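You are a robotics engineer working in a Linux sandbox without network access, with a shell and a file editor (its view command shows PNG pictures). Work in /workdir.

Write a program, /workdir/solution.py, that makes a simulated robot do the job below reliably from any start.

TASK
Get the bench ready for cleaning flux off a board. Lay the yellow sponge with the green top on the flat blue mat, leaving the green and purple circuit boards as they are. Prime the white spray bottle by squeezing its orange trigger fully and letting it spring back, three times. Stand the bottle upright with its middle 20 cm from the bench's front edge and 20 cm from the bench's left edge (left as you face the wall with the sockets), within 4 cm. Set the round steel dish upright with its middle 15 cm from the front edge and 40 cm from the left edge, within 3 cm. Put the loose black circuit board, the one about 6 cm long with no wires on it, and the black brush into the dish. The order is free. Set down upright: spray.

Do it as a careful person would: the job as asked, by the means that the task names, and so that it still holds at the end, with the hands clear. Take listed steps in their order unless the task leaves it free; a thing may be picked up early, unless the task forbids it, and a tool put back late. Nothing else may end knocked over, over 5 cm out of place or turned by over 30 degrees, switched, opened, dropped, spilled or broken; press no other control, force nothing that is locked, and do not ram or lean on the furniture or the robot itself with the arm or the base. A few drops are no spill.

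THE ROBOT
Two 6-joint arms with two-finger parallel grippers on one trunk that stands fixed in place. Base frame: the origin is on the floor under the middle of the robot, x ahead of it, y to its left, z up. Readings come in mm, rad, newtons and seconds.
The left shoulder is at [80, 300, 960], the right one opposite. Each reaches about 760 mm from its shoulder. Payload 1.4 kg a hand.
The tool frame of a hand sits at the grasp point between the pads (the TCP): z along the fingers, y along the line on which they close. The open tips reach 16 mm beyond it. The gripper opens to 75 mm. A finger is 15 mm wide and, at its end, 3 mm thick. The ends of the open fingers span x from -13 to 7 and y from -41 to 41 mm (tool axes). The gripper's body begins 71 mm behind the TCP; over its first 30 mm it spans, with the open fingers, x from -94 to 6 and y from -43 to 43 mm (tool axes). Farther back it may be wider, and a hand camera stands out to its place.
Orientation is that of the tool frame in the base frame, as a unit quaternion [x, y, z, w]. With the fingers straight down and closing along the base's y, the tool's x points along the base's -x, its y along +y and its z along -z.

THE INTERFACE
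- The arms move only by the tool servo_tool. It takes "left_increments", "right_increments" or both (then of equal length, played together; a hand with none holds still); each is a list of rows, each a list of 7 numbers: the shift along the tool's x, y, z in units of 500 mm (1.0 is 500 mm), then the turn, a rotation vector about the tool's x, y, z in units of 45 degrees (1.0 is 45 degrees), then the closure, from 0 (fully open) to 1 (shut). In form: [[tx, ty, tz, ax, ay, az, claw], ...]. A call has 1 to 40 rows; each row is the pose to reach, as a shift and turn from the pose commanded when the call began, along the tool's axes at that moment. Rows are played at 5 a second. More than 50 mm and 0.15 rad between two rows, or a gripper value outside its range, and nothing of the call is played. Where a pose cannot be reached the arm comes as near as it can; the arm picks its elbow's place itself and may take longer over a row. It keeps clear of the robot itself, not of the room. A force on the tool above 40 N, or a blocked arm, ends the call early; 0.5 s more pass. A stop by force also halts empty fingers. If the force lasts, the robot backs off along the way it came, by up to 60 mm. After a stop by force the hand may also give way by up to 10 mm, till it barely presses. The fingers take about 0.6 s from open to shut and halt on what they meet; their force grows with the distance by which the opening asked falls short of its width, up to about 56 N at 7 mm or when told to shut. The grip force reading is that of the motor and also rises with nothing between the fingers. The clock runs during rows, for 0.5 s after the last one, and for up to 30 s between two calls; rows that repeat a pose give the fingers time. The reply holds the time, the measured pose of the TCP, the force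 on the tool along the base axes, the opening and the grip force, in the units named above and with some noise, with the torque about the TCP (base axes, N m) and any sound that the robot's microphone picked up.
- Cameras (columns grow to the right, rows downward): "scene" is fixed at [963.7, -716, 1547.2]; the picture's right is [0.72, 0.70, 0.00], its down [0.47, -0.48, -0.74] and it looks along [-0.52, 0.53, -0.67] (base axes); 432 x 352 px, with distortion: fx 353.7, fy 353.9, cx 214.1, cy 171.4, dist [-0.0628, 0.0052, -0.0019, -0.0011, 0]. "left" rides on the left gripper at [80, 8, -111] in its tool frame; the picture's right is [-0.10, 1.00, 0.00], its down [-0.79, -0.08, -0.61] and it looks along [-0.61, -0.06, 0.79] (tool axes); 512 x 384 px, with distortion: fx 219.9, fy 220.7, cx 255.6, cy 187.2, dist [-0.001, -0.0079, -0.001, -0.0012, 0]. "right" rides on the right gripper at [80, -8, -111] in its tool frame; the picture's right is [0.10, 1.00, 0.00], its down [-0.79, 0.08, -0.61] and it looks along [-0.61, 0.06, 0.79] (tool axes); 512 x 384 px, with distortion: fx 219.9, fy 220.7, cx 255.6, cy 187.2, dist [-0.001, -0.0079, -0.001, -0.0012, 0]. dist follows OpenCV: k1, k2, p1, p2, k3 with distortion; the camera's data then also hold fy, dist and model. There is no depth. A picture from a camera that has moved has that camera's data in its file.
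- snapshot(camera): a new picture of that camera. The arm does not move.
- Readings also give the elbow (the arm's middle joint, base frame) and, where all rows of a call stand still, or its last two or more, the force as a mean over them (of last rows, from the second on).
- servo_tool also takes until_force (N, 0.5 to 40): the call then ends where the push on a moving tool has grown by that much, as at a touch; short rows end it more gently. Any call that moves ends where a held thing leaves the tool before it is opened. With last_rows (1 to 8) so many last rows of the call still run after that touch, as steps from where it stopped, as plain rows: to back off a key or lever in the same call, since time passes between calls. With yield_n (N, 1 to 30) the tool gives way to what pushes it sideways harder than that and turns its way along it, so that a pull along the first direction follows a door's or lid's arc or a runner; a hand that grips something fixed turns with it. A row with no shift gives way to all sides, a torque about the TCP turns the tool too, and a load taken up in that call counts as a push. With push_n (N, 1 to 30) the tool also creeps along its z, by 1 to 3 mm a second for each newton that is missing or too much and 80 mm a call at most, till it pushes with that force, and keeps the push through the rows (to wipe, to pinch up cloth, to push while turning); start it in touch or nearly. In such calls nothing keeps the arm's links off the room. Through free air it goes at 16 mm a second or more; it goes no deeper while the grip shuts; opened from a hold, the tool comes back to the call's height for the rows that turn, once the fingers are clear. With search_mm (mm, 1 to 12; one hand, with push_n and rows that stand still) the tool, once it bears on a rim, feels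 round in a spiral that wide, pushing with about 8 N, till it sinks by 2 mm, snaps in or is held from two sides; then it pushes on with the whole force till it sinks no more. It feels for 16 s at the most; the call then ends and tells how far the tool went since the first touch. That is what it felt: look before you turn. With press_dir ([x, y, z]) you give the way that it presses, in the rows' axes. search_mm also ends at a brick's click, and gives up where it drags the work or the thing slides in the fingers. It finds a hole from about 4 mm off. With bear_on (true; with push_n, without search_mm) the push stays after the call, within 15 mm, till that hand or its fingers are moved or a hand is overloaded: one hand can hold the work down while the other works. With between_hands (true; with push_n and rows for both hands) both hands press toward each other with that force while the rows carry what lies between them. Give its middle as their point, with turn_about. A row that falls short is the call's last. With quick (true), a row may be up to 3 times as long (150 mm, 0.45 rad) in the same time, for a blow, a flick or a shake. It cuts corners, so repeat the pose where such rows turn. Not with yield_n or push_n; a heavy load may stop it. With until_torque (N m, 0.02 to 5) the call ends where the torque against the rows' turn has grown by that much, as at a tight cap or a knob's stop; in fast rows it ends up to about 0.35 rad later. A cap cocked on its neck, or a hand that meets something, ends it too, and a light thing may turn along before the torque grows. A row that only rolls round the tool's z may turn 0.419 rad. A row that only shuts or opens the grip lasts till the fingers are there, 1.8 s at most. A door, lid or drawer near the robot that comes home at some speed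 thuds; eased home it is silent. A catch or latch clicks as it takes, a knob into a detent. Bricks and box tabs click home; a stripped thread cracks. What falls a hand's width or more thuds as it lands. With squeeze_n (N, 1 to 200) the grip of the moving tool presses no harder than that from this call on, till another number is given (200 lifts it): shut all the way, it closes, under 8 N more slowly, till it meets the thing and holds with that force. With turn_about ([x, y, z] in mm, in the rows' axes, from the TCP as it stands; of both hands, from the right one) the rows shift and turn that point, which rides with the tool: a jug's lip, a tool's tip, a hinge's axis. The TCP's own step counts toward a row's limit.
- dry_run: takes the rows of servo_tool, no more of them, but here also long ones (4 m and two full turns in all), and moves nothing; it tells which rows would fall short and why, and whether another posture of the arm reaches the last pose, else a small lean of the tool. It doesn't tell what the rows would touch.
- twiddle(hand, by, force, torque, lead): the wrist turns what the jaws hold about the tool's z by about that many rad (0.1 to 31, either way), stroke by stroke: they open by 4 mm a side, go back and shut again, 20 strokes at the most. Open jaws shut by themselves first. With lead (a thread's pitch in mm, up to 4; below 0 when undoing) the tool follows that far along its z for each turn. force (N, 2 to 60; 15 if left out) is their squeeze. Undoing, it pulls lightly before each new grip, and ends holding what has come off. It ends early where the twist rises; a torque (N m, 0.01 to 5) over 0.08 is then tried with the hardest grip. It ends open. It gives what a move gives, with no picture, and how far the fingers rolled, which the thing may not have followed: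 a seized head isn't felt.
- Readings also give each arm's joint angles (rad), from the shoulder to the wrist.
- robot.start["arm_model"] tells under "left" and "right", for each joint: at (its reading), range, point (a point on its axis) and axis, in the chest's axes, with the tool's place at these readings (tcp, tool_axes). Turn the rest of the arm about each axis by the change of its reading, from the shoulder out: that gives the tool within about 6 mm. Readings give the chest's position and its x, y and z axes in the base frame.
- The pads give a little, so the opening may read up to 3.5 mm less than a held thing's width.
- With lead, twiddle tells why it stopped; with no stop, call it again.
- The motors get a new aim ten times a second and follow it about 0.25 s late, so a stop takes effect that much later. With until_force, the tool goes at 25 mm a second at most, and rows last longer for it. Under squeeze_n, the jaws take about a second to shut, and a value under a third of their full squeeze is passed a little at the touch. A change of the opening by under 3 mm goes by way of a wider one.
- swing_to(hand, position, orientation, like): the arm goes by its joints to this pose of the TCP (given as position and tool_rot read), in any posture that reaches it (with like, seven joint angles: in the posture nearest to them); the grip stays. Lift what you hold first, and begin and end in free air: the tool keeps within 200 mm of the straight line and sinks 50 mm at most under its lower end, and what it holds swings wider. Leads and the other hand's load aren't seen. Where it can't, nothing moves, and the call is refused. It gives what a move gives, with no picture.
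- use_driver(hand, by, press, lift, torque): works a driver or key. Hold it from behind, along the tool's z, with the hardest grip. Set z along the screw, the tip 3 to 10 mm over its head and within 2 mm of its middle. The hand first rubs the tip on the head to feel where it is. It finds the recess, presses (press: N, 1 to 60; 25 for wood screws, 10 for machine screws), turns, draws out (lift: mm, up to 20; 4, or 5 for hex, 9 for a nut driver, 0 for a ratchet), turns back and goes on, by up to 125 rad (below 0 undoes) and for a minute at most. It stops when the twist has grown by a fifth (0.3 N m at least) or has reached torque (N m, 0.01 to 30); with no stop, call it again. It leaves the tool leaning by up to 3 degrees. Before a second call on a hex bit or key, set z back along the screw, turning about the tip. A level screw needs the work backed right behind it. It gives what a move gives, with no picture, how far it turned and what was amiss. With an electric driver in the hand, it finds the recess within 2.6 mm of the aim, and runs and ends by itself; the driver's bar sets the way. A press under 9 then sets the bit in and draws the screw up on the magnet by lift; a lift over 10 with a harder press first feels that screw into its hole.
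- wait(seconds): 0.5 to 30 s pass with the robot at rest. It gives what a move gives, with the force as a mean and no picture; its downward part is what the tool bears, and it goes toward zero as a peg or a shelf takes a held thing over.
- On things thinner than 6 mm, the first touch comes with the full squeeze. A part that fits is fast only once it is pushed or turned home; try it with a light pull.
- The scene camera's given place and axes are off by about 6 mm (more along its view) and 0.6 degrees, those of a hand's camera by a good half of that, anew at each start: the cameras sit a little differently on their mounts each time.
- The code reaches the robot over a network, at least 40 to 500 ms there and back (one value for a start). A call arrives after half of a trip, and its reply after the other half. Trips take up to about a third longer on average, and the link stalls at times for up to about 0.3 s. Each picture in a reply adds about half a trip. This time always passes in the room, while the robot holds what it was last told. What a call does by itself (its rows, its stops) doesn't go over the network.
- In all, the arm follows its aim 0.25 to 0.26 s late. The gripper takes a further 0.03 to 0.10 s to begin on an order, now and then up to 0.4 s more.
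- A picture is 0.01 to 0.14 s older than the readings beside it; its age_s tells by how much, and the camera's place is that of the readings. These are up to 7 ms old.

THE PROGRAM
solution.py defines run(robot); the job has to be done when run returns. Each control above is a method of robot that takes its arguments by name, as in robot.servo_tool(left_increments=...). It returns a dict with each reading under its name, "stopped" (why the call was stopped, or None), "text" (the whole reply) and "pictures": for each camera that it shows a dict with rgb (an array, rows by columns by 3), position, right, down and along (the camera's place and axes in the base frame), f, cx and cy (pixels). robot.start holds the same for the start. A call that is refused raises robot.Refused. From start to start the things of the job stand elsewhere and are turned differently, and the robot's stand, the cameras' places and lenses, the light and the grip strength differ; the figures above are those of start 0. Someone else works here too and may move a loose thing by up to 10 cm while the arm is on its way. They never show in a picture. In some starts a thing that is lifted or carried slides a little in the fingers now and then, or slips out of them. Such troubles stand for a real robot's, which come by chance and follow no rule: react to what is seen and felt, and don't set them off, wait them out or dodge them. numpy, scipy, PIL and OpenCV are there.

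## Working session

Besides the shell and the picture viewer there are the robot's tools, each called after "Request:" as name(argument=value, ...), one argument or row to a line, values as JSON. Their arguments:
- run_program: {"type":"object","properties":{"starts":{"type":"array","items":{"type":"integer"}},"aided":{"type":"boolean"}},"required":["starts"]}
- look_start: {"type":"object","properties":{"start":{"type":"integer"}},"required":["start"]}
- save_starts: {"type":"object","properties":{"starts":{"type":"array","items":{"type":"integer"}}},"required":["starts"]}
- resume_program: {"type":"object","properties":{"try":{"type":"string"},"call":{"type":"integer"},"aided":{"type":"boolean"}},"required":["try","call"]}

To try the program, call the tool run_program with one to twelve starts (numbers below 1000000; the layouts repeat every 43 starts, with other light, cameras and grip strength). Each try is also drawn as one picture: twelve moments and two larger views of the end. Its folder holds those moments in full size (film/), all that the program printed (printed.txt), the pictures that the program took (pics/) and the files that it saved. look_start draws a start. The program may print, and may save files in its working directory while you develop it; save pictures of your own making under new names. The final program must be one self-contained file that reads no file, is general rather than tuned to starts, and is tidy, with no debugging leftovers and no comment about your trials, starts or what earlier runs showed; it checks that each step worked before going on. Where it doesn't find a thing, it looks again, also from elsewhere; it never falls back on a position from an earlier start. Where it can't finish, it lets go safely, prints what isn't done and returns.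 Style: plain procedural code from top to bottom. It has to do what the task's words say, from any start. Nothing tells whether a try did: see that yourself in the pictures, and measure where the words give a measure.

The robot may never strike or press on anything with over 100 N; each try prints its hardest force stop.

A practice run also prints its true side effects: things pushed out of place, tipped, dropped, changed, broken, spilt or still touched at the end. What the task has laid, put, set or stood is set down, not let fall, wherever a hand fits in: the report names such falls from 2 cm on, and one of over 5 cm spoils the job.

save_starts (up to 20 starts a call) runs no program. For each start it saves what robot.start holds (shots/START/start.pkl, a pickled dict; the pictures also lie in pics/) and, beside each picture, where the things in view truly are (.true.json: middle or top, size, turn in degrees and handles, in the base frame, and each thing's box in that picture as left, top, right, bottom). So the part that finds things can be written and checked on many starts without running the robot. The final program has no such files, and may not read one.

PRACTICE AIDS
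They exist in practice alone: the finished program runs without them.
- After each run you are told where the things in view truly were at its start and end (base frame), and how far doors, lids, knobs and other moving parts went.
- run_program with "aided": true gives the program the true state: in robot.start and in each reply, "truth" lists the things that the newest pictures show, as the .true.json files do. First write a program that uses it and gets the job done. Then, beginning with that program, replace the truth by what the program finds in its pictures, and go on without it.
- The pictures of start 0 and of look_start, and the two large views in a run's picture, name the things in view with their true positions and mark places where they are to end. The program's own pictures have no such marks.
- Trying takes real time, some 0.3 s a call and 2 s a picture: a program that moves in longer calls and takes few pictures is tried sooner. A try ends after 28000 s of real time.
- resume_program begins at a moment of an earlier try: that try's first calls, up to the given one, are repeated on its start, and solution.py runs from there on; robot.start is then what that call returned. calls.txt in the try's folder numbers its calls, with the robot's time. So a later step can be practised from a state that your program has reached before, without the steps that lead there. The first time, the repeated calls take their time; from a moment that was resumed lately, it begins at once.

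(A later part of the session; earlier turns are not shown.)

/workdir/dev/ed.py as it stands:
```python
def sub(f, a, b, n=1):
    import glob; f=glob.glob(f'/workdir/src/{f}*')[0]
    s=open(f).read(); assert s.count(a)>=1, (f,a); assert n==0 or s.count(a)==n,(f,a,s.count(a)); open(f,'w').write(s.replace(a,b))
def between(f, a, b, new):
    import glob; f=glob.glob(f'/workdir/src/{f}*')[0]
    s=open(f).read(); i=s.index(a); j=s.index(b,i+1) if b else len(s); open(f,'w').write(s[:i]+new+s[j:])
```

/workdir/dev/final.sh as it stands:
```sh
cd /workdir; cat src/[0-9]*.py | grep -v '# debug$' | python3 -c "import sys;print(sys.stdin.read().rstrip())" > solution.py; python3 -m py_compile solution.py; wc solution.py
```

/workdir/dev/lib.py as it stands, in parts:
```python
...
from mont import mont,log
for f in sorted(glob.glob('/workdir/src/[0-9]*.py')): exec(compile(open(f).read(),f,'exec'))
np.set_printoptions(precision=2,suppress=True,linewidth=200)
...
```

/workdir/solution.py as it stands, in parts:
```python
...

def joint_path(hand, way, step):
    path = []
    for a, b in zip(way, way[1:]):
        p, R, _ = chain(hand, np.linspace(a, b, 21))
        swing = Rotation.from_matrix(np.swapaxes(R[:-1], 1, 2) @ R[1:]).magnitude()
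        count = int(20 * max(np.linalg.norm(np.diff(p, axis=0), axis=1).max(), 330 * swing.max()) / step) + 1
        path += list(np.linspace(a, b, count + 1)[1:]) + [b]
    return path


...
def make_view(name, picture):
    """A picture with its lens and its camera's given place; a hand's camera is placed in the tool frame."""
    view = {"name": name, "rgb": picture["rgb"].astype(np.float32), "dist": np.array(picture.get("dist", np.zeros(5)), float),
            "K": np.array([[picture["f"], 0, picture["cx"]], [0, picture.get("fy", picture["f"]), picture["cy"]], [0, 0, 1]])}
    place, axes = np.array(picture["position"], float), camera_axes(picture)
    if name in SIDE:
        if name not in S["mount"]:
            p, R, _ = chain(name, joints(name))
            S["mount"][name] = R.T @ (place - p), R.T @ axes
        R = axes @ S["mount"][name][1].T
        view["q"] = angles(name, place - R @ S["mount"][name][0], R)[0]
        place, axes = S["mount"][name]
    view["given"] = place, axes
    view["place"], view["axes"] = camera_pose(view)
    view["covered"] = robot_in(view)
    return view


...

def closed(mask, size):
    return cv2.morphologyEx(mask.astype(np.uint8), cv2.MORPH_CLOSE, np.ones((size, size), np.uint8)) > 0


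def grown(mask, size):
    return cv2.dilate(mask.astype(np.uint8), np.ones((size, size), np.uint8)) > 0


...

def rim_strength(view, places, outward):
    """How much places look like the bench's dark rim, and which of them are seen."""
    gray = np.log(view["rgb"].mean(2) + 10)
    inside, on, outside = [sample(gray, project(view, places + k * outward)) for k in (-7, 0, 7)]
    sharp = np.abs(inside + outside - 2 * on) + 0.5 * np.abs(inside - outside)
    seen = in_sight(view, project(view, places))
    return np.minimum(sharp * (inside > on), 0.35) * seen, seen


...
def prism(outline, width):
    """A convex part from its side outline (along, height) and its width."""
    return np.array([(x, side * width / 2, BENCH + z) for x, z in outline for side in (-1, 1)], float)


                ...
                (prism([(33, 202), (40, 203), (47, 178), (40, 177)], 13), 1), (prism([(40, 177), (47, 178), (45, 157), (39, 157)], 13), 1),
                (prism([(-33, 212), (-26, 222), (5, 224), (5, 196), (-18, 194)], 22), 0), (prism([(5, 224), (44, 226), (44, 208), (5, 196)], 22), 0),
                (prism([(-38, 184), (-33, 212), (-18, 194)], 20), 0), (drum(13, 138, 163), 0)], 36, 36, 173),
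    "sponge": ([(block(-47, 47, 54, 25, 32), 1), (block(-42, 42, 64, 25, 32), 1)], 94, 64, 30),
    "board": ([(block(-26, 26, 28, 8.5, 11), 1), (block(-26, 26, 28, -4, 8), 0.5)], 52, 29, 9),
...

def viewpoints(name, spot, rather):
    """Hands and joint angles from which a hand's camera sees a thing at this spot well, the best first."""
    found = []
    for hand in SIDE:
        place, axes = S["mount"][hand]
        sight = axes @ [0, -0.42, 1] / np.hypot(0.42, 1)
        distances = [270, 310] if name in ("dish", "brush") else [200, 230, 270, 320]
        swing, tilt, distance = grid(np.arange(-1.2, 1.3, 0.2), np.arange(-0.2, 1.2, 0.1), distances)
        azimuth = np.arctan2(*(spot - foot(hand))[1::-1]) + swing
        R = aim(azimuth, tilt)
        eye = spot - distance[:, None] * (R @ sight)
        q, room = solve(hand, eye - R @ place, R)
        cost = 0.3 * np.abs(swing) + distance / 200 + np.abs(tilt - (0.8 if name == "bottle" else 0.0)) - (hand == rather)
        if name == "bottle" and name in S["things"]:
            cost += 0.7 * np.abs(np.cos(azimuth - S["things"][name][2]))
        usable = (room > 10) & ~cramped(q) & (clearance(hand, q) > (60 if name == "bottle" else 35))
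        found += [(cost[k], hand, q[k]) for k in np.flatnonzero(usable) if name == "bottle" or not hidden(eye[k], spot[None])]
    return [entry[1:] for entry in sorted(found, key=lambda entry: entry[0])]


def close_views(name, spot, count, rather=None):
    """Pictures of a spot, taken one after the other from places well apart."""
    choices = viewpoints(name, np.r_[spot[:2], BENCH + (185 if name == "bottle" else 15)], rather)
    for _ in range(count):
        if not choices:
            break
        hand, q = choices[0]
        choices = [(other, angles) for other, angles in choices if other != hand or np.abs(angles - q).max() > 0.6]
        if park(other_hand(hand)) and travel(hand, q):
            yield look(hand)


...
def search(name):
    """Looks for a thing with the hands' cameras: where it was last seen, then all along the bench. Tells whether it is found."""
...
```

```bash
cd /workdir/dev; cp -r ../src /tmp/src_before_tidy; python3 - <<'EOF'
from ed import *
import glob,re
def rename(f,func,old,new):
    p=glob.glob(f'/workdir/src/{f}*')[0];s=open(p).read()
    i=s.index(f'def {func}(');m=re.search(r'\n\n\n|\Z',s[i:]);j=i+m.start()
    body=s[i:j];out=[]
    for line in body.split('\n'):
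        out.append(line if line.strip().startswith('"""') else re.sub(rf'(?<![\w.]){old}\b',new,line))
    open(p,'w').write(s[:i]+'\n'.join(out)+s[j:])
between('30','def closed(','def grown(','')
rename('10','chain','lower','forearm')
rename('20','between','swing','turn_step')
rename('20','joint_path','swing','turned')
rename('30','robot_in','shift','offset')
rename('30','blobs','count','_')
rename('40','rim_strength','outside','beyond')
rename('50','peaks','apart','spacing')
rename('60','viewpoints','swing','aside')
rename('60','close_views','angles','q_other')
rename('70','goals','keep','distinct')
sub('50','''(prism([(-33, 212), (-26, 222), (5, 224), (5, 196), (-18, 194)], 22), 0), (prism([(5, 224), (44, 226), (44, 208), (5, 196)], 22), 0),
''','''(prism([(-33, 212), (-26, 222), (5, 224), (5, 196), (-18, 194)], 22), 0),
                (prism([(5, 224), (44, 226), (44, 208), (5, 196)], 22), 0),
''')
for p in sorted(glob.glob('/workdir/src/[0-9]*.py')):
    s=open(p).read().strip('\n');open(p,'w').write(s+'\n\n\n')
EOF
cd ..; diff -r /tmp/src_before_tidy src | grep '^[<>]' | cut -c1-190; sh dev/final.sh; grep -n -B3 '^# -----' solution.py | cut -c1-80; tail -25 solution.py; awk '{ if (length($0)>145) print FILENAME": "FNR": "length($0) }' solution.py
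```

```text
<     lower = q[..., 1] + q[..., 2]
>     forearm = q[..., 1] + q[..., 2]
<     knuckle = elbow + FOREARM * (plane @ turn(1, lower - FOREARM_BEND))[..., 2]
<     link = plane @ turn(1, lower + q[..., 3] - np.pi)
>     knuckle = elbow + FOREARM * (plane @ turn(1, forearm - FOREARM_BEND))[..., 2]
>     link = plane @ turn(1, forearm + q[..., 3] - np.pi)
< def between(a, b, step, swing):
> def between(a, b, step, turn_step):
<     count = int(max(np.linalg.norm(b[0] - a[0]) / step, np.linalg.norm(twist) / swing)) + 1
>     count = int(max(np.linalg.norm(b[0] - a[0]) / step, np.linalg.norm(twist) / turn_step)) + 1
<         swing = Rotation.from_matrix(np.swapaxes(R[:-1], 1, 2) @ R[1:]).magnitude()
<         count = int(20 * max(np.linalg.norm(np.diff(p, axis=0), axis=1).max(), 330 * swing.max()) / step) + 1
>         turned = Rotation.from_matrix(np.swapaxes(R[:-1], 1, 2) @ R[1:]).magnitude()
>         count = int(20 * max(np.linalg.norm(np.diff(p, axis=0), axis=1).max(), 330 * turned.max()) / step) + 1
<             for outline, shift in zip(HAND_OUTLINE, (inward, -inward, 0)):
<                 cv2.fillPoly(covered, [np.round(project(view, p + (outline + shift) @ R.T)).astype(np.int32)], 1)
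>             for outline, offset in zip(HAND_OUTLINE, (inward, -inward, 0)):
>                 cv2.fillPoly(covered, [np.round(project(view, p + (outline + offset) @ R.T)).astype(np.int32)], 1)
<     count, labels, stats, _ = cv2.connectedComponentsWithStats(mask.astype(np.uint8))
>     _, labels, stats, _ = cv2.connectedComponentsWithStats(mask.astype(np.uint8))
< 
< 
< def closed(mask, size):
<     return cv2.morphologyEx(mask.astype(np.uint8), cv2.MORPH_CLOSE, np.ones((size, size), np.uint8)) > 0
<     inside, on, outside = [sample(gray, project(view, places + k * outward)) for k in (-7, 0, 7)]
<     sharp = np.abs(inside + outside - 2 * on) + 0.5 * np.abs(inside - outside)
>     inside, on, beyond = [sample(gray, project(view, places + k * outward)) for k in (-7, 0, 7)]
>     sharp = np.abs(inside + beyond - 2 * on) + 0.5 * np.abs(inside - beyond)
<                 (prism([(-33, 212), (-26, 222), (5, 224), (5, 196), (-18, 194)], 22), 0), (prism([(5, 224), (44, 226), (44, 208), (5, 196)], 22), 0),
>                 (prism([(-33, 212), (-26, 222), (5, 224), (5, 196), (-18, 194)], 22), 0),
>                 (prism([(5, 224), (44, 226), (44, 208), (5, 196)], 22), 0),
< def peaks(score, count, apart):
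> def peaks(score, count, spacing):
<         score[max(row - apart, 0):row + apart, max(column - apart, 0):column + apart] = -1
>         score[max(row - spacing, 0):row + spacing, max(column - spacing, 0):column + spacing] = -1
> 
> 
<         swing, tilt, distance = grid(np.arange(-1.2, 1.3, 0.2), np.arange(-0.2, 1.2, 0.1), distances)
<         azimuth = np.arctan2(*(spot - foot(hand))[1::-1]) + swing
>         aside, tilt, distance = grid(np.arange(-1.2, 1.3, 0.2), np.arange(-0.2, 1.2, 0.1), distances)
>         azimuth = np.arctan2(*(spot - foot(hand))[1::-1]) + aside
<         cost = 0.3 * np.abs(swing) + distance / 200 + np.abs(tilt - (0.8 if name == "bottle" else 0.0)) - (hand == rather)
>         cost = 0.3 * np.abs(aside) + distance / 200 + np.abs(tilt - (0.8 if name == "bottle" else 0.0)) - (hand == rather)
<         choices = [(other, angles) for other, angles in choices if other != hand or np.abs(angles - q).max() > 0.6]
>         choices = [(other, q_other) for other, q_other in choices if other != hand or np.abs(q_other - q).max() > 0.6]
> 
<     keep = (off > 0) | (angle == 0)
>     distinct = (off > 0) | (angle == 0)
<     poses, cost = poses[keep], off[keep] / 8
>     poses, cost = poses[distinct], off[distinct] / 8
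> 
> 
 1763 11913 86325 solution.py
17-S = {}  # the robot, its last reply, what it was last told and all that has b
18-
19-
20:# ---------------------------------------------------------------- the arms
--
140-    return true_chain(hand, joints(hand))[:2]
141-
142-
143:# ---------------------------------------------------------------- moving
--
387-        make_view(hand, robot.start["pictures"][hand])
388-
389-
390:# ---------------------------------------------------------------- pictures
--
555-    return (hue > 180) & (hue < 228) & (saturation > 0.16) & (value > 45)
556-
557-
558:# ---------------------------------------------------------------- the bench
--
773-    return calibrate(look("scene"), views)
774-
775-
776:# ---------------------------------------------------------------- finding t
--
1039-    return poses[score.argmax()] + np.r_[middle, 0], score.max()
1040-
1041-
1042:# ---------------------------------------------------------------- looking 
--
1155-            break
1156-
1157-
1158:# ---------------------------------------------------------------- planning
--
1449-    return (onward and plan(name, (poses, level, np.min(onward, 0)))) or di
1450-
1451-
1452:# ---------------------------------------------------------------- handling
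--
1648-    return S["squeezes"] >= 3
1649-
1650-
1651:# ---------------------------------------------------------------- the job
        front = None if mat is None else find_front(view, mat)
        if front is None:
            continue
        S["mat"], S["bench"] = mat, front
        glance()
        if survey(seed):
            S["seen close"], S["calibrated"] = set(), True
            return True
    return False


def run(robot):
    begin(robot)
    if not get_bearings():
        print("Nothing is done: the mat and the bench's edges could not be made out.")
        return
    for tries_left in range(ROUNDS, -1, -1):
        review()
        jobs = sorted([job for job in JOBS if not finished(job)], key=lambda job: job != S["urgent"])
        unfinished = [name for name in MOVABLE if name in jobs]
        if not (tries_left and (any(attempt(job, unfinished, False) for job in jobs) or any(attempt(job, MOVABLE, True) for job in jobs))):
            break
    for hand in SIDE:
        park(hand)
    print("Not done: " + "; ".join(JOBS[job] for job in jobs) + "." if jobs else "All done.")
```

Request:
run_program(
  starts=[2000,2006],
)

```text
start 2000: the program ran to its end; ended at 471 s after 211 calls; force stops 0; side effects: none; picture: runs/028_start2000/film.png
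truly, at the start (base frame, mm): sponge middle [557.0, -10.0, 816.0]; blue heat-proof board middle [731.0, 72.0, 802.0], turned 90.0 degrees; flux remover spray middle [588.0, 227.0, 912.0], turned 75.0 degrees; flux remover spray trigger middle [580.0, 197.0, 980.0], turned to -0.0 degrees (shut 0.0, open 20.0); bench left corner top [550.0, 120.0, 800.0], turned -90.0 degrees; parts dish middle [518.0, -238.0, 821.0], turned 47.0 degrees; spare controller board middle [711.0, -132.0, 806.0], turned -47.0 degrees; flux brush middle [452.0, -423.0, 805.0], turned 153.0 degrees
truly, at the end (base frame, mm): sponge middle [714.0, -43.0, 820.0]; blue heat-proof board middle [732.0, 72.0, 802.0], turned 90.0 degrees; flux remover spray middle [573.0, 162.0, 912.0], turned 82.0 degrees; flux remover spray trigger middle [569.0, 132.0, 980.0], turned to -0.0 degrees (shut 0.0, open 20.0); bench left corner top [550.0, 120.0, 800.0], turned -90.0 degrees; parts dish middle [526.0, -44.0, 821.0], turned 49.0 degrees; spare controller board middle [522.0, -7.0, 820.0], turned 11.0 degrees; flux brush middle [522.0, -44.0, 833.0], turned 170.0 degrees
truly, parts that move: flux remover spray trigger turns from 0 (shut) to 20 (open) degrees: -0 at the start, -0 to 20 on the way, -0 at the end; station heat dial turns from -80 (shut) to 80 (open) degrees: -80 at the start, -80 to -80 on the way, -80 at the end; station power key slides from 0 (shut) to 2 (open) mm: -0 at the start, -0 to -0 on the way, -0 at the end
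All done.

start 2006: the program ran to its end; ended at 473 s after 225 calls; force stops 0; side effects: none; picture: runs/028_start2006/film.png
truly, at the start (base frame, mm): sponge middle [401.0, 85.0, 816.0]; blue heat-proof board middle [675.0, 30.0, 802.0], turned -90.0 degrees; flux remover spray middle [417.0, 236.0, 912.0], turned 70.0 degrees; flux remover spray trigger middle [406.0, 207.0, 980.0], turned to -0.0 degrees (shut 0.0, open 20.0); bench left corner top [500.0, 120.0, 800.0], turned -90.0 degrees; parts dish middle [430.0, -217.0, 821.0], turned -168.0 degrees; spare controller board middle [569.0, -273.0, 806.0], turned 28.0 degrees; flux brush middle [548.0, -403.0, 805.0], turned 10.0 degrees
truly, at the end (base frame, mm): sponge middle [703.0, -85.0, 820.0]; blue heat-proof board middle [675.0, 30.0, 802.0], turned -90.0 degrees; flux remover spray middle [526.0, 148.0, 912.0], turned 31.0 degrees; flux remover spray trigger middle [499.0, 132.0, 980.0], turned to -0.0 degrees (shut 0.0, open 20.0); bench left corner top [500.0, 120.0, 800.0], turned -90.0 degrees; parts dish middle [483.0, -36.0, 821.0], turned -165.0 degrees; spare controller board middle [503.0, -60.0, 820.0], turned 30.0 degrees; flux brush middle [488.0, -33.0, 831.0], turned 31.0 degrees
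truly, parts that move: flux remover spray trigger turns from 0 (shut) to 20 (open) degrees: -0 at the start, -0 to 20 on the way, -0 at the end; station heat dial turns from -80 (shut) to 80 (open) degrees: -80 at the start, -80 to -80 on the way, -80 at the end; station power key slides from 0 (shut) to 2 (open) mm: -0 at the start, -0 to -0 on the way, -0 at the end
All done.
```

Request:
run_program(
  starts=[30,31,32,33,34,35,36,37,38,39,40,41],
)

```text
start 30: the program ran to its end; ended at 484 s after 180 calls; force stops 0; side effects: none; picture: runs/029_start30/film.png
truly, at the start (base frame, mm): sponge middle [573.0, 195.0, 816.0]; blue heat-proof board middle [725.0, 80.0, 802.0], turned -90.0 degrees; flux remover spray middle [461.0, 361.0, 912.0], turned 159.0 degrees; flux remover spray trigger middle [489.0, 350.0, 980.0], turned to -0.0 degrees (shut 0.0, open 20.0); bench left corner top [550.0, 170.0, 800.0], turned -90.0 degrees; parts dish middle [474.0, -152.0, 821.0], turned -87.0 degrees; spare controller board middle [631.0, -132.0, 806.0], turned 137.0 degrees; flux brush middle [611.0, -369.0, 805.0], turned -86.0 degrees; black shrink sleeve middle [795.0, -220.0, 802.0], turned 10.0 degrees; red shrink sleeve middle [820.0, -180.0, 802.0], turned -25.0 degrees
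truly, at the end (base frame, mm): sponge middle [573.0, 195.0, 816.0]; blue heat-proof board middle [725.0, 80.0, 802.0], turned -90.0 degrees; flux remover spray middle [470.0, 358.0, 912.0], turned 149.0 degrees; flux remover spray trigger middle [496.0, 342.0, 980.0], turned to -0.0 degrees (shut 0.0, open 20.0); bench left corner top [550.0, 170.0, 800.0], turned -90.0 degrees; parts dish middle [535.0, 9.0, 821.0], turned -81.0 degrees; spare controller board middle [536.0, -19.0, 820.0], turned 180.0 degrees; flux brush middle [536.0, 9.0, 838.0], turned -10.0 degrees
truly, parts that move: flux remover spray trigger turns from 0 (shut) to 20 (open) degrees: -0 at the start, -0 to 20 on the way, -0 at the end; station heat dial turns from -80 (shut) to 80 (open) degrees: -80 at the start, -80 to -80 on the way, -80 at the end
Not done: laying the sponge on the mat; standing the bottle at its place.

start 31: the program ran to its end; ended at 469 s after 224 calls; force stops 0; side effects: none; picture: runs/029_start31/film.png
truly, at the start (base frame, mm): sponge middle [426.0, 202.0, 816.0]; blue heat-proof board middle [725.0, 80.0, 802.0], turned -90.0 degrees; flux remover spray middle [595.0, 268.0, 912.0], turned -166.0 degrees; flux remover spray trigger middle [625.0, 275.0, 980.0], turned to -0.0 degrees (shut 0.0, open 20.0); bench left corner top [550.0, 170.0, 800.0], turned -90.0 degrees; parts dish middle [485.0, -158.0, 821.0], turned 176.0 degrees; spare controller board middle [582.0, -285.0, 806.0], turned -145.0 degrees; flux brush middle [459.0, -400.0, 805.0], turned 50.0 degrees
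truly, at the end (base frame, mm): sponge middle [706.0, 194.0, 820.0]; blue heat-proof board middle [725.0, 80.0, 802.0], turned -90.0 degrees; flux remover spray middle [572.0, 190.0, 912.0], turned -118.0 degrees; flux remover spray trigger middle [586.0, 217.0, 980.0], turned to -0.0 degrees (shut 0.0, open 20.0); bench left corner top [550.0, 170.0, 800.0], turned -90.0 degrees; parts dish middle [534.0, 8.0, 821.0], turned 174.0 degrees; spare controller board middle [554.0, -18.0, 820.0], turned -150.0 degrees; flux brush middle [535.0, 8.0, 838.0], turned 30.0 degrees
truly, parts that move: flux remover spray trigger turns from 0 (shut) to 20 (open) degrees: -0 at the start, -0 to 20 on the way, -0 at the end; station heat dial turns from -80 (shut) to 80 (open) degrees: -80 at the start, -80 to -80 on the way, -80 at the end
All done.

start 32: the program ran to its end; ended at 525 s after 218 calls; force stops 0; side effects: none; picture: runs/029_start32/film.png
truly, at the start (base frame, mm): sponge middle [378.0, 185.0, 816.0]; blue heat-proof board middle [675.0, 80.0, 802.0], turned -90.0 degrees; flux remover spray middle [487.0, 352.0, 912.0], turned -155.0 degrees; flux remover spray trigger middle [514.0, 365.0, 980.0], turned to -0.0 degrees (shut 0.0, open 20.0); bench left corner top [500.0, 170.0, 800.0], turned -90.0 degrees; parts dish middle [399.0, -101.0, 821.0], turned -113.0 degrees; spare controller board middle [655.0, -117.0, 806.0], turned -158.0 degrees; flux brush middle [536.0, -314.0, 805.0], turned 7.0 degrees; M3 screw middle [665.0, -214.0, 803.0], turned -160.0 degrees; black shrink sleeve middle [745.0, -220.0, 802.0], turned 10.0 degrees; red shrink sleeve middle [770.0, -180.0, 802.0], turned -25.0 degrees; purple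 pasted board middle [665.0, 15.0, 806.0], turned -98.0 degrees
truly, at the end (base frame, mm): sponge middle [656.0, 191.0, 820.0]; blue heat-proof board middle [675.0, 80.0, 802.0], turned -90.0 degrees; flux remover spray middle [524.0, 212.0, 912.0], turned 111.0 degrees; flux remover spray trigger middle [535.0, 183.0, 980.0], turned to -0.0 degrees (shut 0.0, open 20.0); bench left corner top [500.0, 170.0, 800.0], turned -90.0 degrees; parts dish middle [486.0, 10.0, 821.0], turned -106.0 degrees; spare controller board middle [502.0, -17.0, 820.0], turned -150.0 degrees; flux brush middle [487.0, 9.0, 837.0], turned 20.0 degrees
truly, parts that move: flux remover spray trigger turns from 0 (shut) to 20 (open) degrees: -0 at the start, -0 to 20 on the way, -0 at the end; station heat dial turns from -80 (shut) to 80 (open) degrees: -80 at the start, -80 to -80 on the way, -80 at the end
All done.

start 33: the program ran to its end; ended at 531 s after 217 calls; force stops 0; side effects: none; picture: runs/029_start33/film.png
truly, at the start (base frame, mm): sponge middle [384.0, 119.0, 816.0]; blue heat-proof board middle [675.0, -60.0, 802.0], turned 92.0 degrees; flux remover spray middle [564.0, 208.0, 912.0], turned 136.0 degrees; flux remover spray trigger middle [586.0, 187.0, 980.0], turned to -0.0 degrees (shut 0.0, open 20.0); bench left corner top [500.0, 70.0, 800.0], turned -90.0 degrees; parts dish middle [469.0, -169.0, 821.0], turned 161.0 degrees; spare controller board middle [677.0, -215.0, 806.0], turned 17.0 degrees; flux brush middle [510.0, -464.0, 805.0], turned -157.0 degrees
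truly, at the end (base frame, mm): sponge middle [627.0, -19.0, 820.0]; blue heat-proof board middle [675.0, -60.0, 802.0], turned 92.0 degrees; flux remover spray middle [523.0, 99.0, 912.0], turned -143.0 degrees; flux remover spray trigger middle [547.0, 117.0, 980.0], turned to -0.0 degrees (shut 0.0, open 20.0); bench left corner top [500.0, 70.0, 800.0], turned -90.0 degrees; parts dish middle [484.0, -87.0, 821.0], turned 169.0 degrees; spare controller board middle [497.0, -114.0, 820.0], turned 29.0 degrees; flux brush middle [477.0, -89.0, 831.0], turned -151.0 degrees
truly, parts that move: flux remover spray trigger turns from 0 (shut) to 20 (open) degrees: -0 at the start, -0 to 20 on the way, -0 at the end; station heat dial turns from -80 (shut) to 80 (open) degrees: -80 at the start, -80 to -80 on the way, -80 at the end; hot plate power key slides from 0 (shut) to 2 (open) mm: -0 at the start, -0 to -0 on the way, -0 at the end; station power key slides from 0 (shut) to 2 (open) mm: -0 at the start, -0 to -0 on the way, -0 at the end
All done.

start 34: the program ran to its end; ended at 507 s after 232 calls; force stops 0; side effects: none; picture: runs/029_start34/film.png
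truly, at the start (base frame, mm): sponge middle [438.0, 246.0, 816.0]; blue heat-proof board middle [699.0, -3.0, 802.0], turned -85.0 degrees; flux remover spray middle [621.0, 230.0, 912.0], turned 120.0 degrees; flux remover spray trigger middle [637.0, 203.0, 980.0], turned to -0.0 degrees (shut 0.0, open 20.0); bench left corner top [550.0, 170.0, 800.0], turned -90.0 degrees; parts dish middle [500.0, -200.0, 821.0], turned -90.0 degrees; spare controller board middle [653.0, -303.0, 806.0], turned 179.0 degrees; flux brush middle [585.0, -462.0, 805.0], turned 120.0 degrees; purple pasted board middle [695.0, -69.0, 806.0], turned -93.0 degrees; black shrink sleeve middle [795.0, -220.0, 802.0], turned 10.0 degrees; red shrink sleeve middle [820.0, -180.0, 802.0], turned -25.0 degrees
truly, at the end (base frame, mm): sponge middle [669.0, 103.0, 820.0]; blue heat-proof board middle [699.0, -3.0, 802.0], turned -85.0 degrees; flux remover spray middle [579.0, 198.0, 912.0], turned -129.0 degrees; flux remover spray trigger middle [599.0, 222.0, 980.0], turned to -0.0 degrees (shut 0.0, open 20.0); bench left corner top [550.0, 170.0, 800.0], turned -90.0 degrees; parts dish middle [529.0, -7.0, 821.0], turned -99.0 degrees; spare controller board middle [548.0, -30.0, 820.0], turned -150.0 degrees; flux brush middle [531.0, -8.0, 835.0], turned -155.0 degrees
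truly, parts that move: flux remover spray trigger turns from 0 (shut) to 20 (open) degrees: -0 at the start, -0 to 20 on the way, -0 at the end; station heat dial turns from -80 (shut) to 80 (open) degrees: -80 at the start, -80 to -80 on the way, -80 at the end
All done.

start 35: the program ran to its end; ended at 481 s after 225 calls; force stops 0; side effects: none; picture: runs/029_start35/film.png
truly, at the start (base frame, mm): sponge middle [433.0, 176.0, 816.0]; blue heat-proof board middle [725.0, 80.0, 802.0], turned -90.0 degrees; flux remover spray middle [458.0, 300.0, 912.0], turned -45.0 degrees; flux remover spray trigger middle [436.0, 322.0, 980.0], turned to -0.0 degrees (shut 0.0, open 20.0); bench left corner top [550.0, 170.0, 800.0], turned -90.0 degrees; parts dish middle [492.0, -238.0, 821.0], turned 119.0 degrees; spare controller board middle [636.0, -216.0, 806.0], turned 3.0 degrees; flux brush middle [517.0, -430.0, 805.0], turned -47.0 degrees; black shrink sleeve middle [795.0, -220.0, 802.0], turned 10.0 degrees; red shrink sleeve middle [820.0, -180.0, 802.0], turned -25.0 degrees
truly, at the end (base frame, mm): sponge middle [706.0, 191.0, 820.0]; blue heat-proof board middle [725.0, 80.0, 802.0], turned -90.0 degrees; flux remover spray middle [570.0, 213.0, 912.0], turned -48.0 degrees; flux remover spray trigger middle [549.0, 235.0, 980.0], turned to -0.0 degrees (shut 0.0, open 20.0); bench left corner top [550.0, 170.0, 800.0], turned -90.0 degrees; parts dish middle [528.0, 6.0, 821.0], turned 129.0 degrees; spare controller board middle [546.0, -18.0, 820.0], turned 31.0 degrees; flux brush middle [529.0, 6.0, 837.0], turned 30.0 degrees
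truly, parts that move: flux remover spray trigger turns from 0 (shut) to 20 (open) degrees: -0 at the start, -0 to 20 on the way, -0 at the end; station heat dial turns from -80 (shut) to 80 (open) degrees: -80 at the start, -80 to -80 on the way, -80 at the end
All done.

start 36: the program ran to its end; ended at 487 s after 225 calls; force stops 0; side effects: none; picture: runs/029_start36/film.png
truly, at the start (base frame, mm): sponge middle [425.0, 192.0, 816.0]; blue heat-proof board middle [625.0, 80.0, 802.0], turned -90.0 degrees; flux remover spray middle [462.0, 326.0, 912.0], turned 41.0 degrees; flux remover spray trigger middle [439.0, 306.0, 980.0], turned to -0.0 degrees (shut 0.0, open 20.0); bench left corner top [450.0, 170.0, 800.0], turned -90.0 degrees; parts dish middle [351.0, -65.0, 821.0], turned 58.0 degrees; spare controller board middle [477.0, -214.0, 806.0], turned 80.0 degrees; flux brush middle [339.0, -306.0, 805.0], turned 14.0 degrees; M3 screw middle [615.0, -214.0, 803.0], turned -160.0 degrees; black shrink sleeve middle [695.0, -220.0, 802.0], turned 10.0 degrees; purple pasted board middle [615.0, 15.0, 806.0], turned -98.0 degrees; green power board middle [625.0, 120.0, 809.0], turned -84.0 degrees; motor driver board middle [786.0, -473.0, 804.0], turned -12.0 degrees; solder reel middle [750.0, -61.0, 814.0], turned -90.0 degrees; black wire spool middle [800.0, -135.0, 814.0], turned -65.0 degrees
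truly, at the end (base frame, mm): sponge middle [605.0, 189.0, 820.0]; blue heat-proof board middle [625.0, 80.0, 802.0], turned -90.0 degrees; flux remover spray middle [465.0, 194.0, 912.0], turned 19.0 degrees; bench left corner top [450.0, 170.0, 800.0], turned -90.0 degrees; parts dish middle [438.0, 3.0, 821.0], turned 62.0 degrees; spare controller board middle [464.0, -19.0, 820.0], turned 40.0 degrees; flux brush middle [440.0, 7.0, 833.0], turned 31.0 degrees
truly, parts that move: flux remover spray trigger turns from 0 (shut) to 20 (open) degrees: -0 at the start, -0 to 20 on the way, -0 at the end; station power key slides from 0 (shut) to 2 (open) mm: -0 at the start, -0 to -0 on the way, -0 at the end; station heat dial turns from -80 (shut) to 80 (open) degrees: -80 at the start, -80 to -80 on the way, -80 at the end; hot plate power key slides from 0 (shut) to 2 (open) mm: -0 at the start, -0 to -0 on the way, -0 at the end
All done.

start 37: the program ran to its end; ended at 986 s after 422 calls; force stops 0; side effects: none; picture: runs/029_start37/film.png
truly, at the start (base frame, mm): sponge middle [444.0, 88.0, 816.0]; blue heat-proof board middle [675.0, 30.0, 802.0], turned -90.0 degrees; flux remover spray middle [431.0, 309.0, 912.0], turned -9.0 degrees; flux remover spray trigger middle [400.0, 314.0, 980.0], turned to -0.0 degrees (shut 0.0, open 20.0); bench left corner top [500.0, 120.0, 800.0], turned -90.0 degrees; parts dish middle [411.0, -125.0, 821.0], turned -46.0 degrees; spare controller board middle [569.0, -236.0, 806.0], turned 170.0 degrees; flux brush middle [381.0, -381.0, 805.0], turned 36.0 degrees; black shrink sleeve middle [745.0, -270.0, 802.0], turned 10.0 degrees; purple pasted board middle [665.0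, -35.0, 806.0], turned -98.0 degrees; red shrink sleeve middle [770.0, -230.0, 802.0], turned -25.0 degrees
truly, at the end (base frame, mm): sponge middle [658.0, 139.0, 820.0]; blue heat-proof board middle [675.0, 30.0, 802.0], turned -90.0 degrees; flux remover spray middle [518.0, 151.0, 912.0], turned 24.0 degrees; flux remover spray trigger middle [490.0, 139.0, 980.0], turned to -0.0 degrees (shut 0.0, open 20.0); bench left corner top [500.0, 120.0, 800.0], turned -90.0 degrees; parts dish middle [474.0, -48.0, 821.0], turned -48.0 degrees; spare controller board middle [460.0, -20.0, 820.0], turned -152.0 degrees; flux brush middle [479.0, -45.0, 833.0], turned 22.0 degrees
truly, parts that move: flux remover spray trigger turns from 0 (shut) to 20 (open) degrees: -0 at the start, -0 to 20 on the way, -0 at the end; station heat dial turns from -80 (shut) to 80 (open) degrees: -80 at the start, -80 to -80 on the way, -80 at the end
Not done: putting the brush into the dish.

start 38: the program ran to its end; ended at 503 s after 222 calls; force stops 0; side effects: none; picture: runs/029_start38/film.png
truly, at the start (base frame, mm): sponge middle [531.0, 154.0, 816.0]; blue heat-proof board middle [675.0, 80.0, 802.0], turned -90.0 degrees; flux remover spray middle [519.0, 318.0, 912.0], turned 14.0 degrees; flux remover spray trigger middle [489.0, 311.0, 980.0], turned to -0.0 degrees (shut 0.0, open 20.0); bench left corner top [500.0, 170.0, 800.0], turned -90.0 degrees; parts dish middle [430.0, -128.0, 821.0], turned 165.0 degrees; spare controller board middle [572.0, -167.0, 806.0], turned 3.0 degrees; flux brush middle [549.0, -292.0, 805.0], turned -170.0 degrees; M3 screw middle [665.0, -214.0, 803.0], turned -160.0 degrees; black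 shrink sleeve middle [745.0, -220.0, 802.0], turned 10.0 degrees; red shrink sleeve middle [770.0, -180.0, 802.0], turned -25.0 degrees; purple pasted board middle [665.0, 15.0, 806.0], turned -98.0 degrees
truly, at the end (base frame, mm): sponge middle [703.0, -34.0, 820.0]; blue heat-proof board middle [675.0, 80.0, 802.0], turned -90.0 degrees; flux remover spray middle [526.0, 205.0, 912.0], turned -19.0 degrees; flux remover spray trigger middle [497.0, 214.0, 980.0], turned to -0.0 degrees (shut 0.0, open 20.0); bench left corner top [500.0, 170.0, 800.0], turned -90.0 degrees; parts dish middle [483.0, 10.0, 821.0], turned 171.0 degrees; spare controller board middle [504.0, -14.0, 820.0], turned 29.0 degrees; flux brush middle [483.0, 9.0, 838.0], turned -150.0 degrees
truly, parts that move: flux remover spray trigger turns from 0 (shut) to 20 (open) degrees: -0 at the start, -0 to 20 on the way, -0 at the end; station heat dial turns from -80 (shut) to 80 (open) degrees: -80 at the start, -80 to -80 on the way, -80 at the end; station power key slides from 0 (shut) to 2 (open) mm: -0 at the start, -0 to -0 on the way, -0 at the end
All done.

start 39: the program ran to its end; ended at 569 s after 257 calls; force stops 0; side effects: none; picture: runs/029_start39/film.png
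truly, at the start (base frame, mm): sponge middle [502.0, 72.0, 816.0]; blue heat-proof board middle [675.0, 30.0, 802.0], turned -90.0 degrees; flux remover spray middle [535.0, 231.0, 912.0], turned -33.0 degrees; flux remover spray trigger middle [509.0, 248.0, 980.0], turned to -0.0 degrees (shut 0.0, open 20.0); bench left corner top [500.0, 120.0, 800.0], turned -90.0 degrees; parts dish middle [467.0, -135.0, 821.0], turned 161.0 degrees; spare controller board middle [601.0, -384.0, 806.0], turned -170.0 degrees; flux brush middle [513.0, -545.0, 805.0], turned 70.0 degrees
truly, at the end (base frame, mm): sponge middle [650.0, 146.0, 820.0]; blue heat-proof board middle [675.0, 30.0, 802.0], turned -90.0 degrees; flux remover spray middle [528.0, 154.0, 912.0], turned -67.0 degrees; flux remover spray trigger middle [516.0, 183.0, 980.0], turned to -0.0 degrees (shut 0.0, open 20.0); bench left corner top [500.0, 120.0, 800.0], turned -90.0 degrees; parts dish middle [484.0, -42.0, 821.0], turned 171.0 degrees; spare controller board middle [501.0, -64.0, 820.0], turned -151.0 degrees; flux brush middle [478.0, -45.0, 831.0], turned -150.0 degrees
truly, parts that move: flux remover spray trigger turns from 0 (shut) to 20 (open) degrees: -0 at the start, -0 to 20 on the way, -0 at the end; station heat dial turns from -80 (shut) to 80 (open) degrees: -80 at the start, -80 to -80 on the way, -80 at the end; station power key slides from 0 (shut) to 2 (open) mm: -0 at the start, -0 to -0 on the way, -0 at the end
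All done.

start 40: the program ran to its end; ended at 767 s after 303 calls; force stops 0; side effects: none; picture: runs/029_start40/film.png
truly, at the start (base frame, mm): sponge middle [370.0, 205.0, 816.0]; blue heat-proof board middle [675.0, 130.0, 802.0], turned -90.0 degrees; flux remover spray middle [525.0, 297.0, 912.0], turned -119.0 degrees; flux remover spray trigger middle [540.0, 324.0, 980.0], turned to -0.0 degrees (shut 0.0, open 20.0); bench left corner top [500.0, 220.0, 800.0], turned -90.0 degrees; parts dish middle [430.0, -136.0, 821.0], turned -167.0 degrees; spare controller board middle [636.0, -47.0, 806.0], turned -99.0 degrees; flux brush middle [408.0, -307.0, 805.0], turned -25.0 degrees; black shrink sleeve middle [745.0, -170.0, 802.0], turned 10.0 degrees; red shrink sleeve middle [770.0, -130.0, 802.0], turned -25.0 degrees
truly, at the end (base frame, mm): sponge middle [641.0, 234.0, 820.0]; blue heat-proof board middle [675.0, 130.0, 802.0], turned -90.0 degrees; flux remover spray middle [531.0, 253.0, 912.0], turned -130.0 degrees; flux remover spray trigger middle [551.0, 277.0, 980.0], turned to -0.0 degrees (shut 0.0, open 20.0); bench left corner top [500.0, 220.0, 800.0], turned -90.0 degrees; parts dish middle [485.0, 58.0, 821.0], turned -161.0 degrees; spare controller board middle [471.0, 87.0, 820.0], turned -141.0 degrees; flux brush middle [485.0, 60.0, 838.0], turned 40.0 degrees
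truly, parts that move: flux remover spray trigger turns from 0 (shut) to 20 (open) degrees: -0 at the start, -0 to 20 on the way, -0 at the end; station heat dial turns from -80 (shut) to 80 (open) degrees: -80 at the start, -80 to -80 on the way, -80 at the end; station power key slides from 0 (shut) to 2 (open) mm: -0 at the start, -0 to -0 on the way, -0 at the end
All done.

start 41: the program ran to its end; ended at 499 s after 218 calls; force stops 0; side effects: none; picture: runs/029_start41/film.png
truly, at the start (base frame, mm): sponge middle [391.0, 281.0, 816.0]; blue heat-proof board middle [675.0, 230.0, 802.0], turned -90.0 degrees; flux remover spray middle [384.0, 470.0, 912.0], turned 102.0 degrees; flux remover spray trigger middle [390.0, 440.0, 980.0], turned to -0.0 degrees (shut 0.0, open 20.0); bench left corner top [500.0, 320.0, 800.0], turned -90.0 degrees; parts dish middle [460.0, 28.0, 821.0], turned 158.0 degrees; spare controller board middle [584.0, -188.0, 806.0], turned -80.0 degrees; flux brush middle [588.0, -297.0, 805.0], turned -106.0 degrees; clear balance plug middle [766.0, -474.0, 848.0], turned -151.0 degrees; LED strip offcut middle [744.0, -512.0, 804.0]; black sleeved pack cable middle [754.0, -512.0, 834.0]; black shrink sleeve middle [745.0, -70.0, 802.0], turned 10.0 degrees; purple battery pack middle [769.0, -545.0, 843.0], turned -88.0 degrees; motor driver board middle [836.0, -323.0, 804.0], turned -12.0 degrees; axle carrier middle [776.0, -543.0, 823.0], turned -89.0 degrees
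truly, at the end (base frame, mm): sponge middle [654.0, 339.0, 820.0]; blue heat-proof board middle [675.0, 230.0, 802.0], turned -90.0 degrees; flux remover spray middle [521.0, 354.0, 912.0], turned -30.0 degrees; flux remover spray trigger middle [494.0, 370.0, 980.0], turned to -0.0 degrees (shut 0.0, open 20.0); bench left corner top [500.0, 320.0, 800.0], turned -90.0 degrees; parts dish middle [486.0, 153.0, 821.0], turned 160.0 degrees; spare controller board middle [518.0, 146.0, 820.0], turned -130.0 degrees; flux brush middle [485.0, 154.0, 838.0], turned -130.0 degrees
truly, parts that move: flux remover spray trigger turns from 0 (shut) to 20 (open) degrees: -0 at the start, -0 to 20 on the way, -0 at the end; station heat dial turns from -80 (shut) to 80 (open) degrees: -80 at the start, -80 to -80 on the way, -80 at the end
All done.
```

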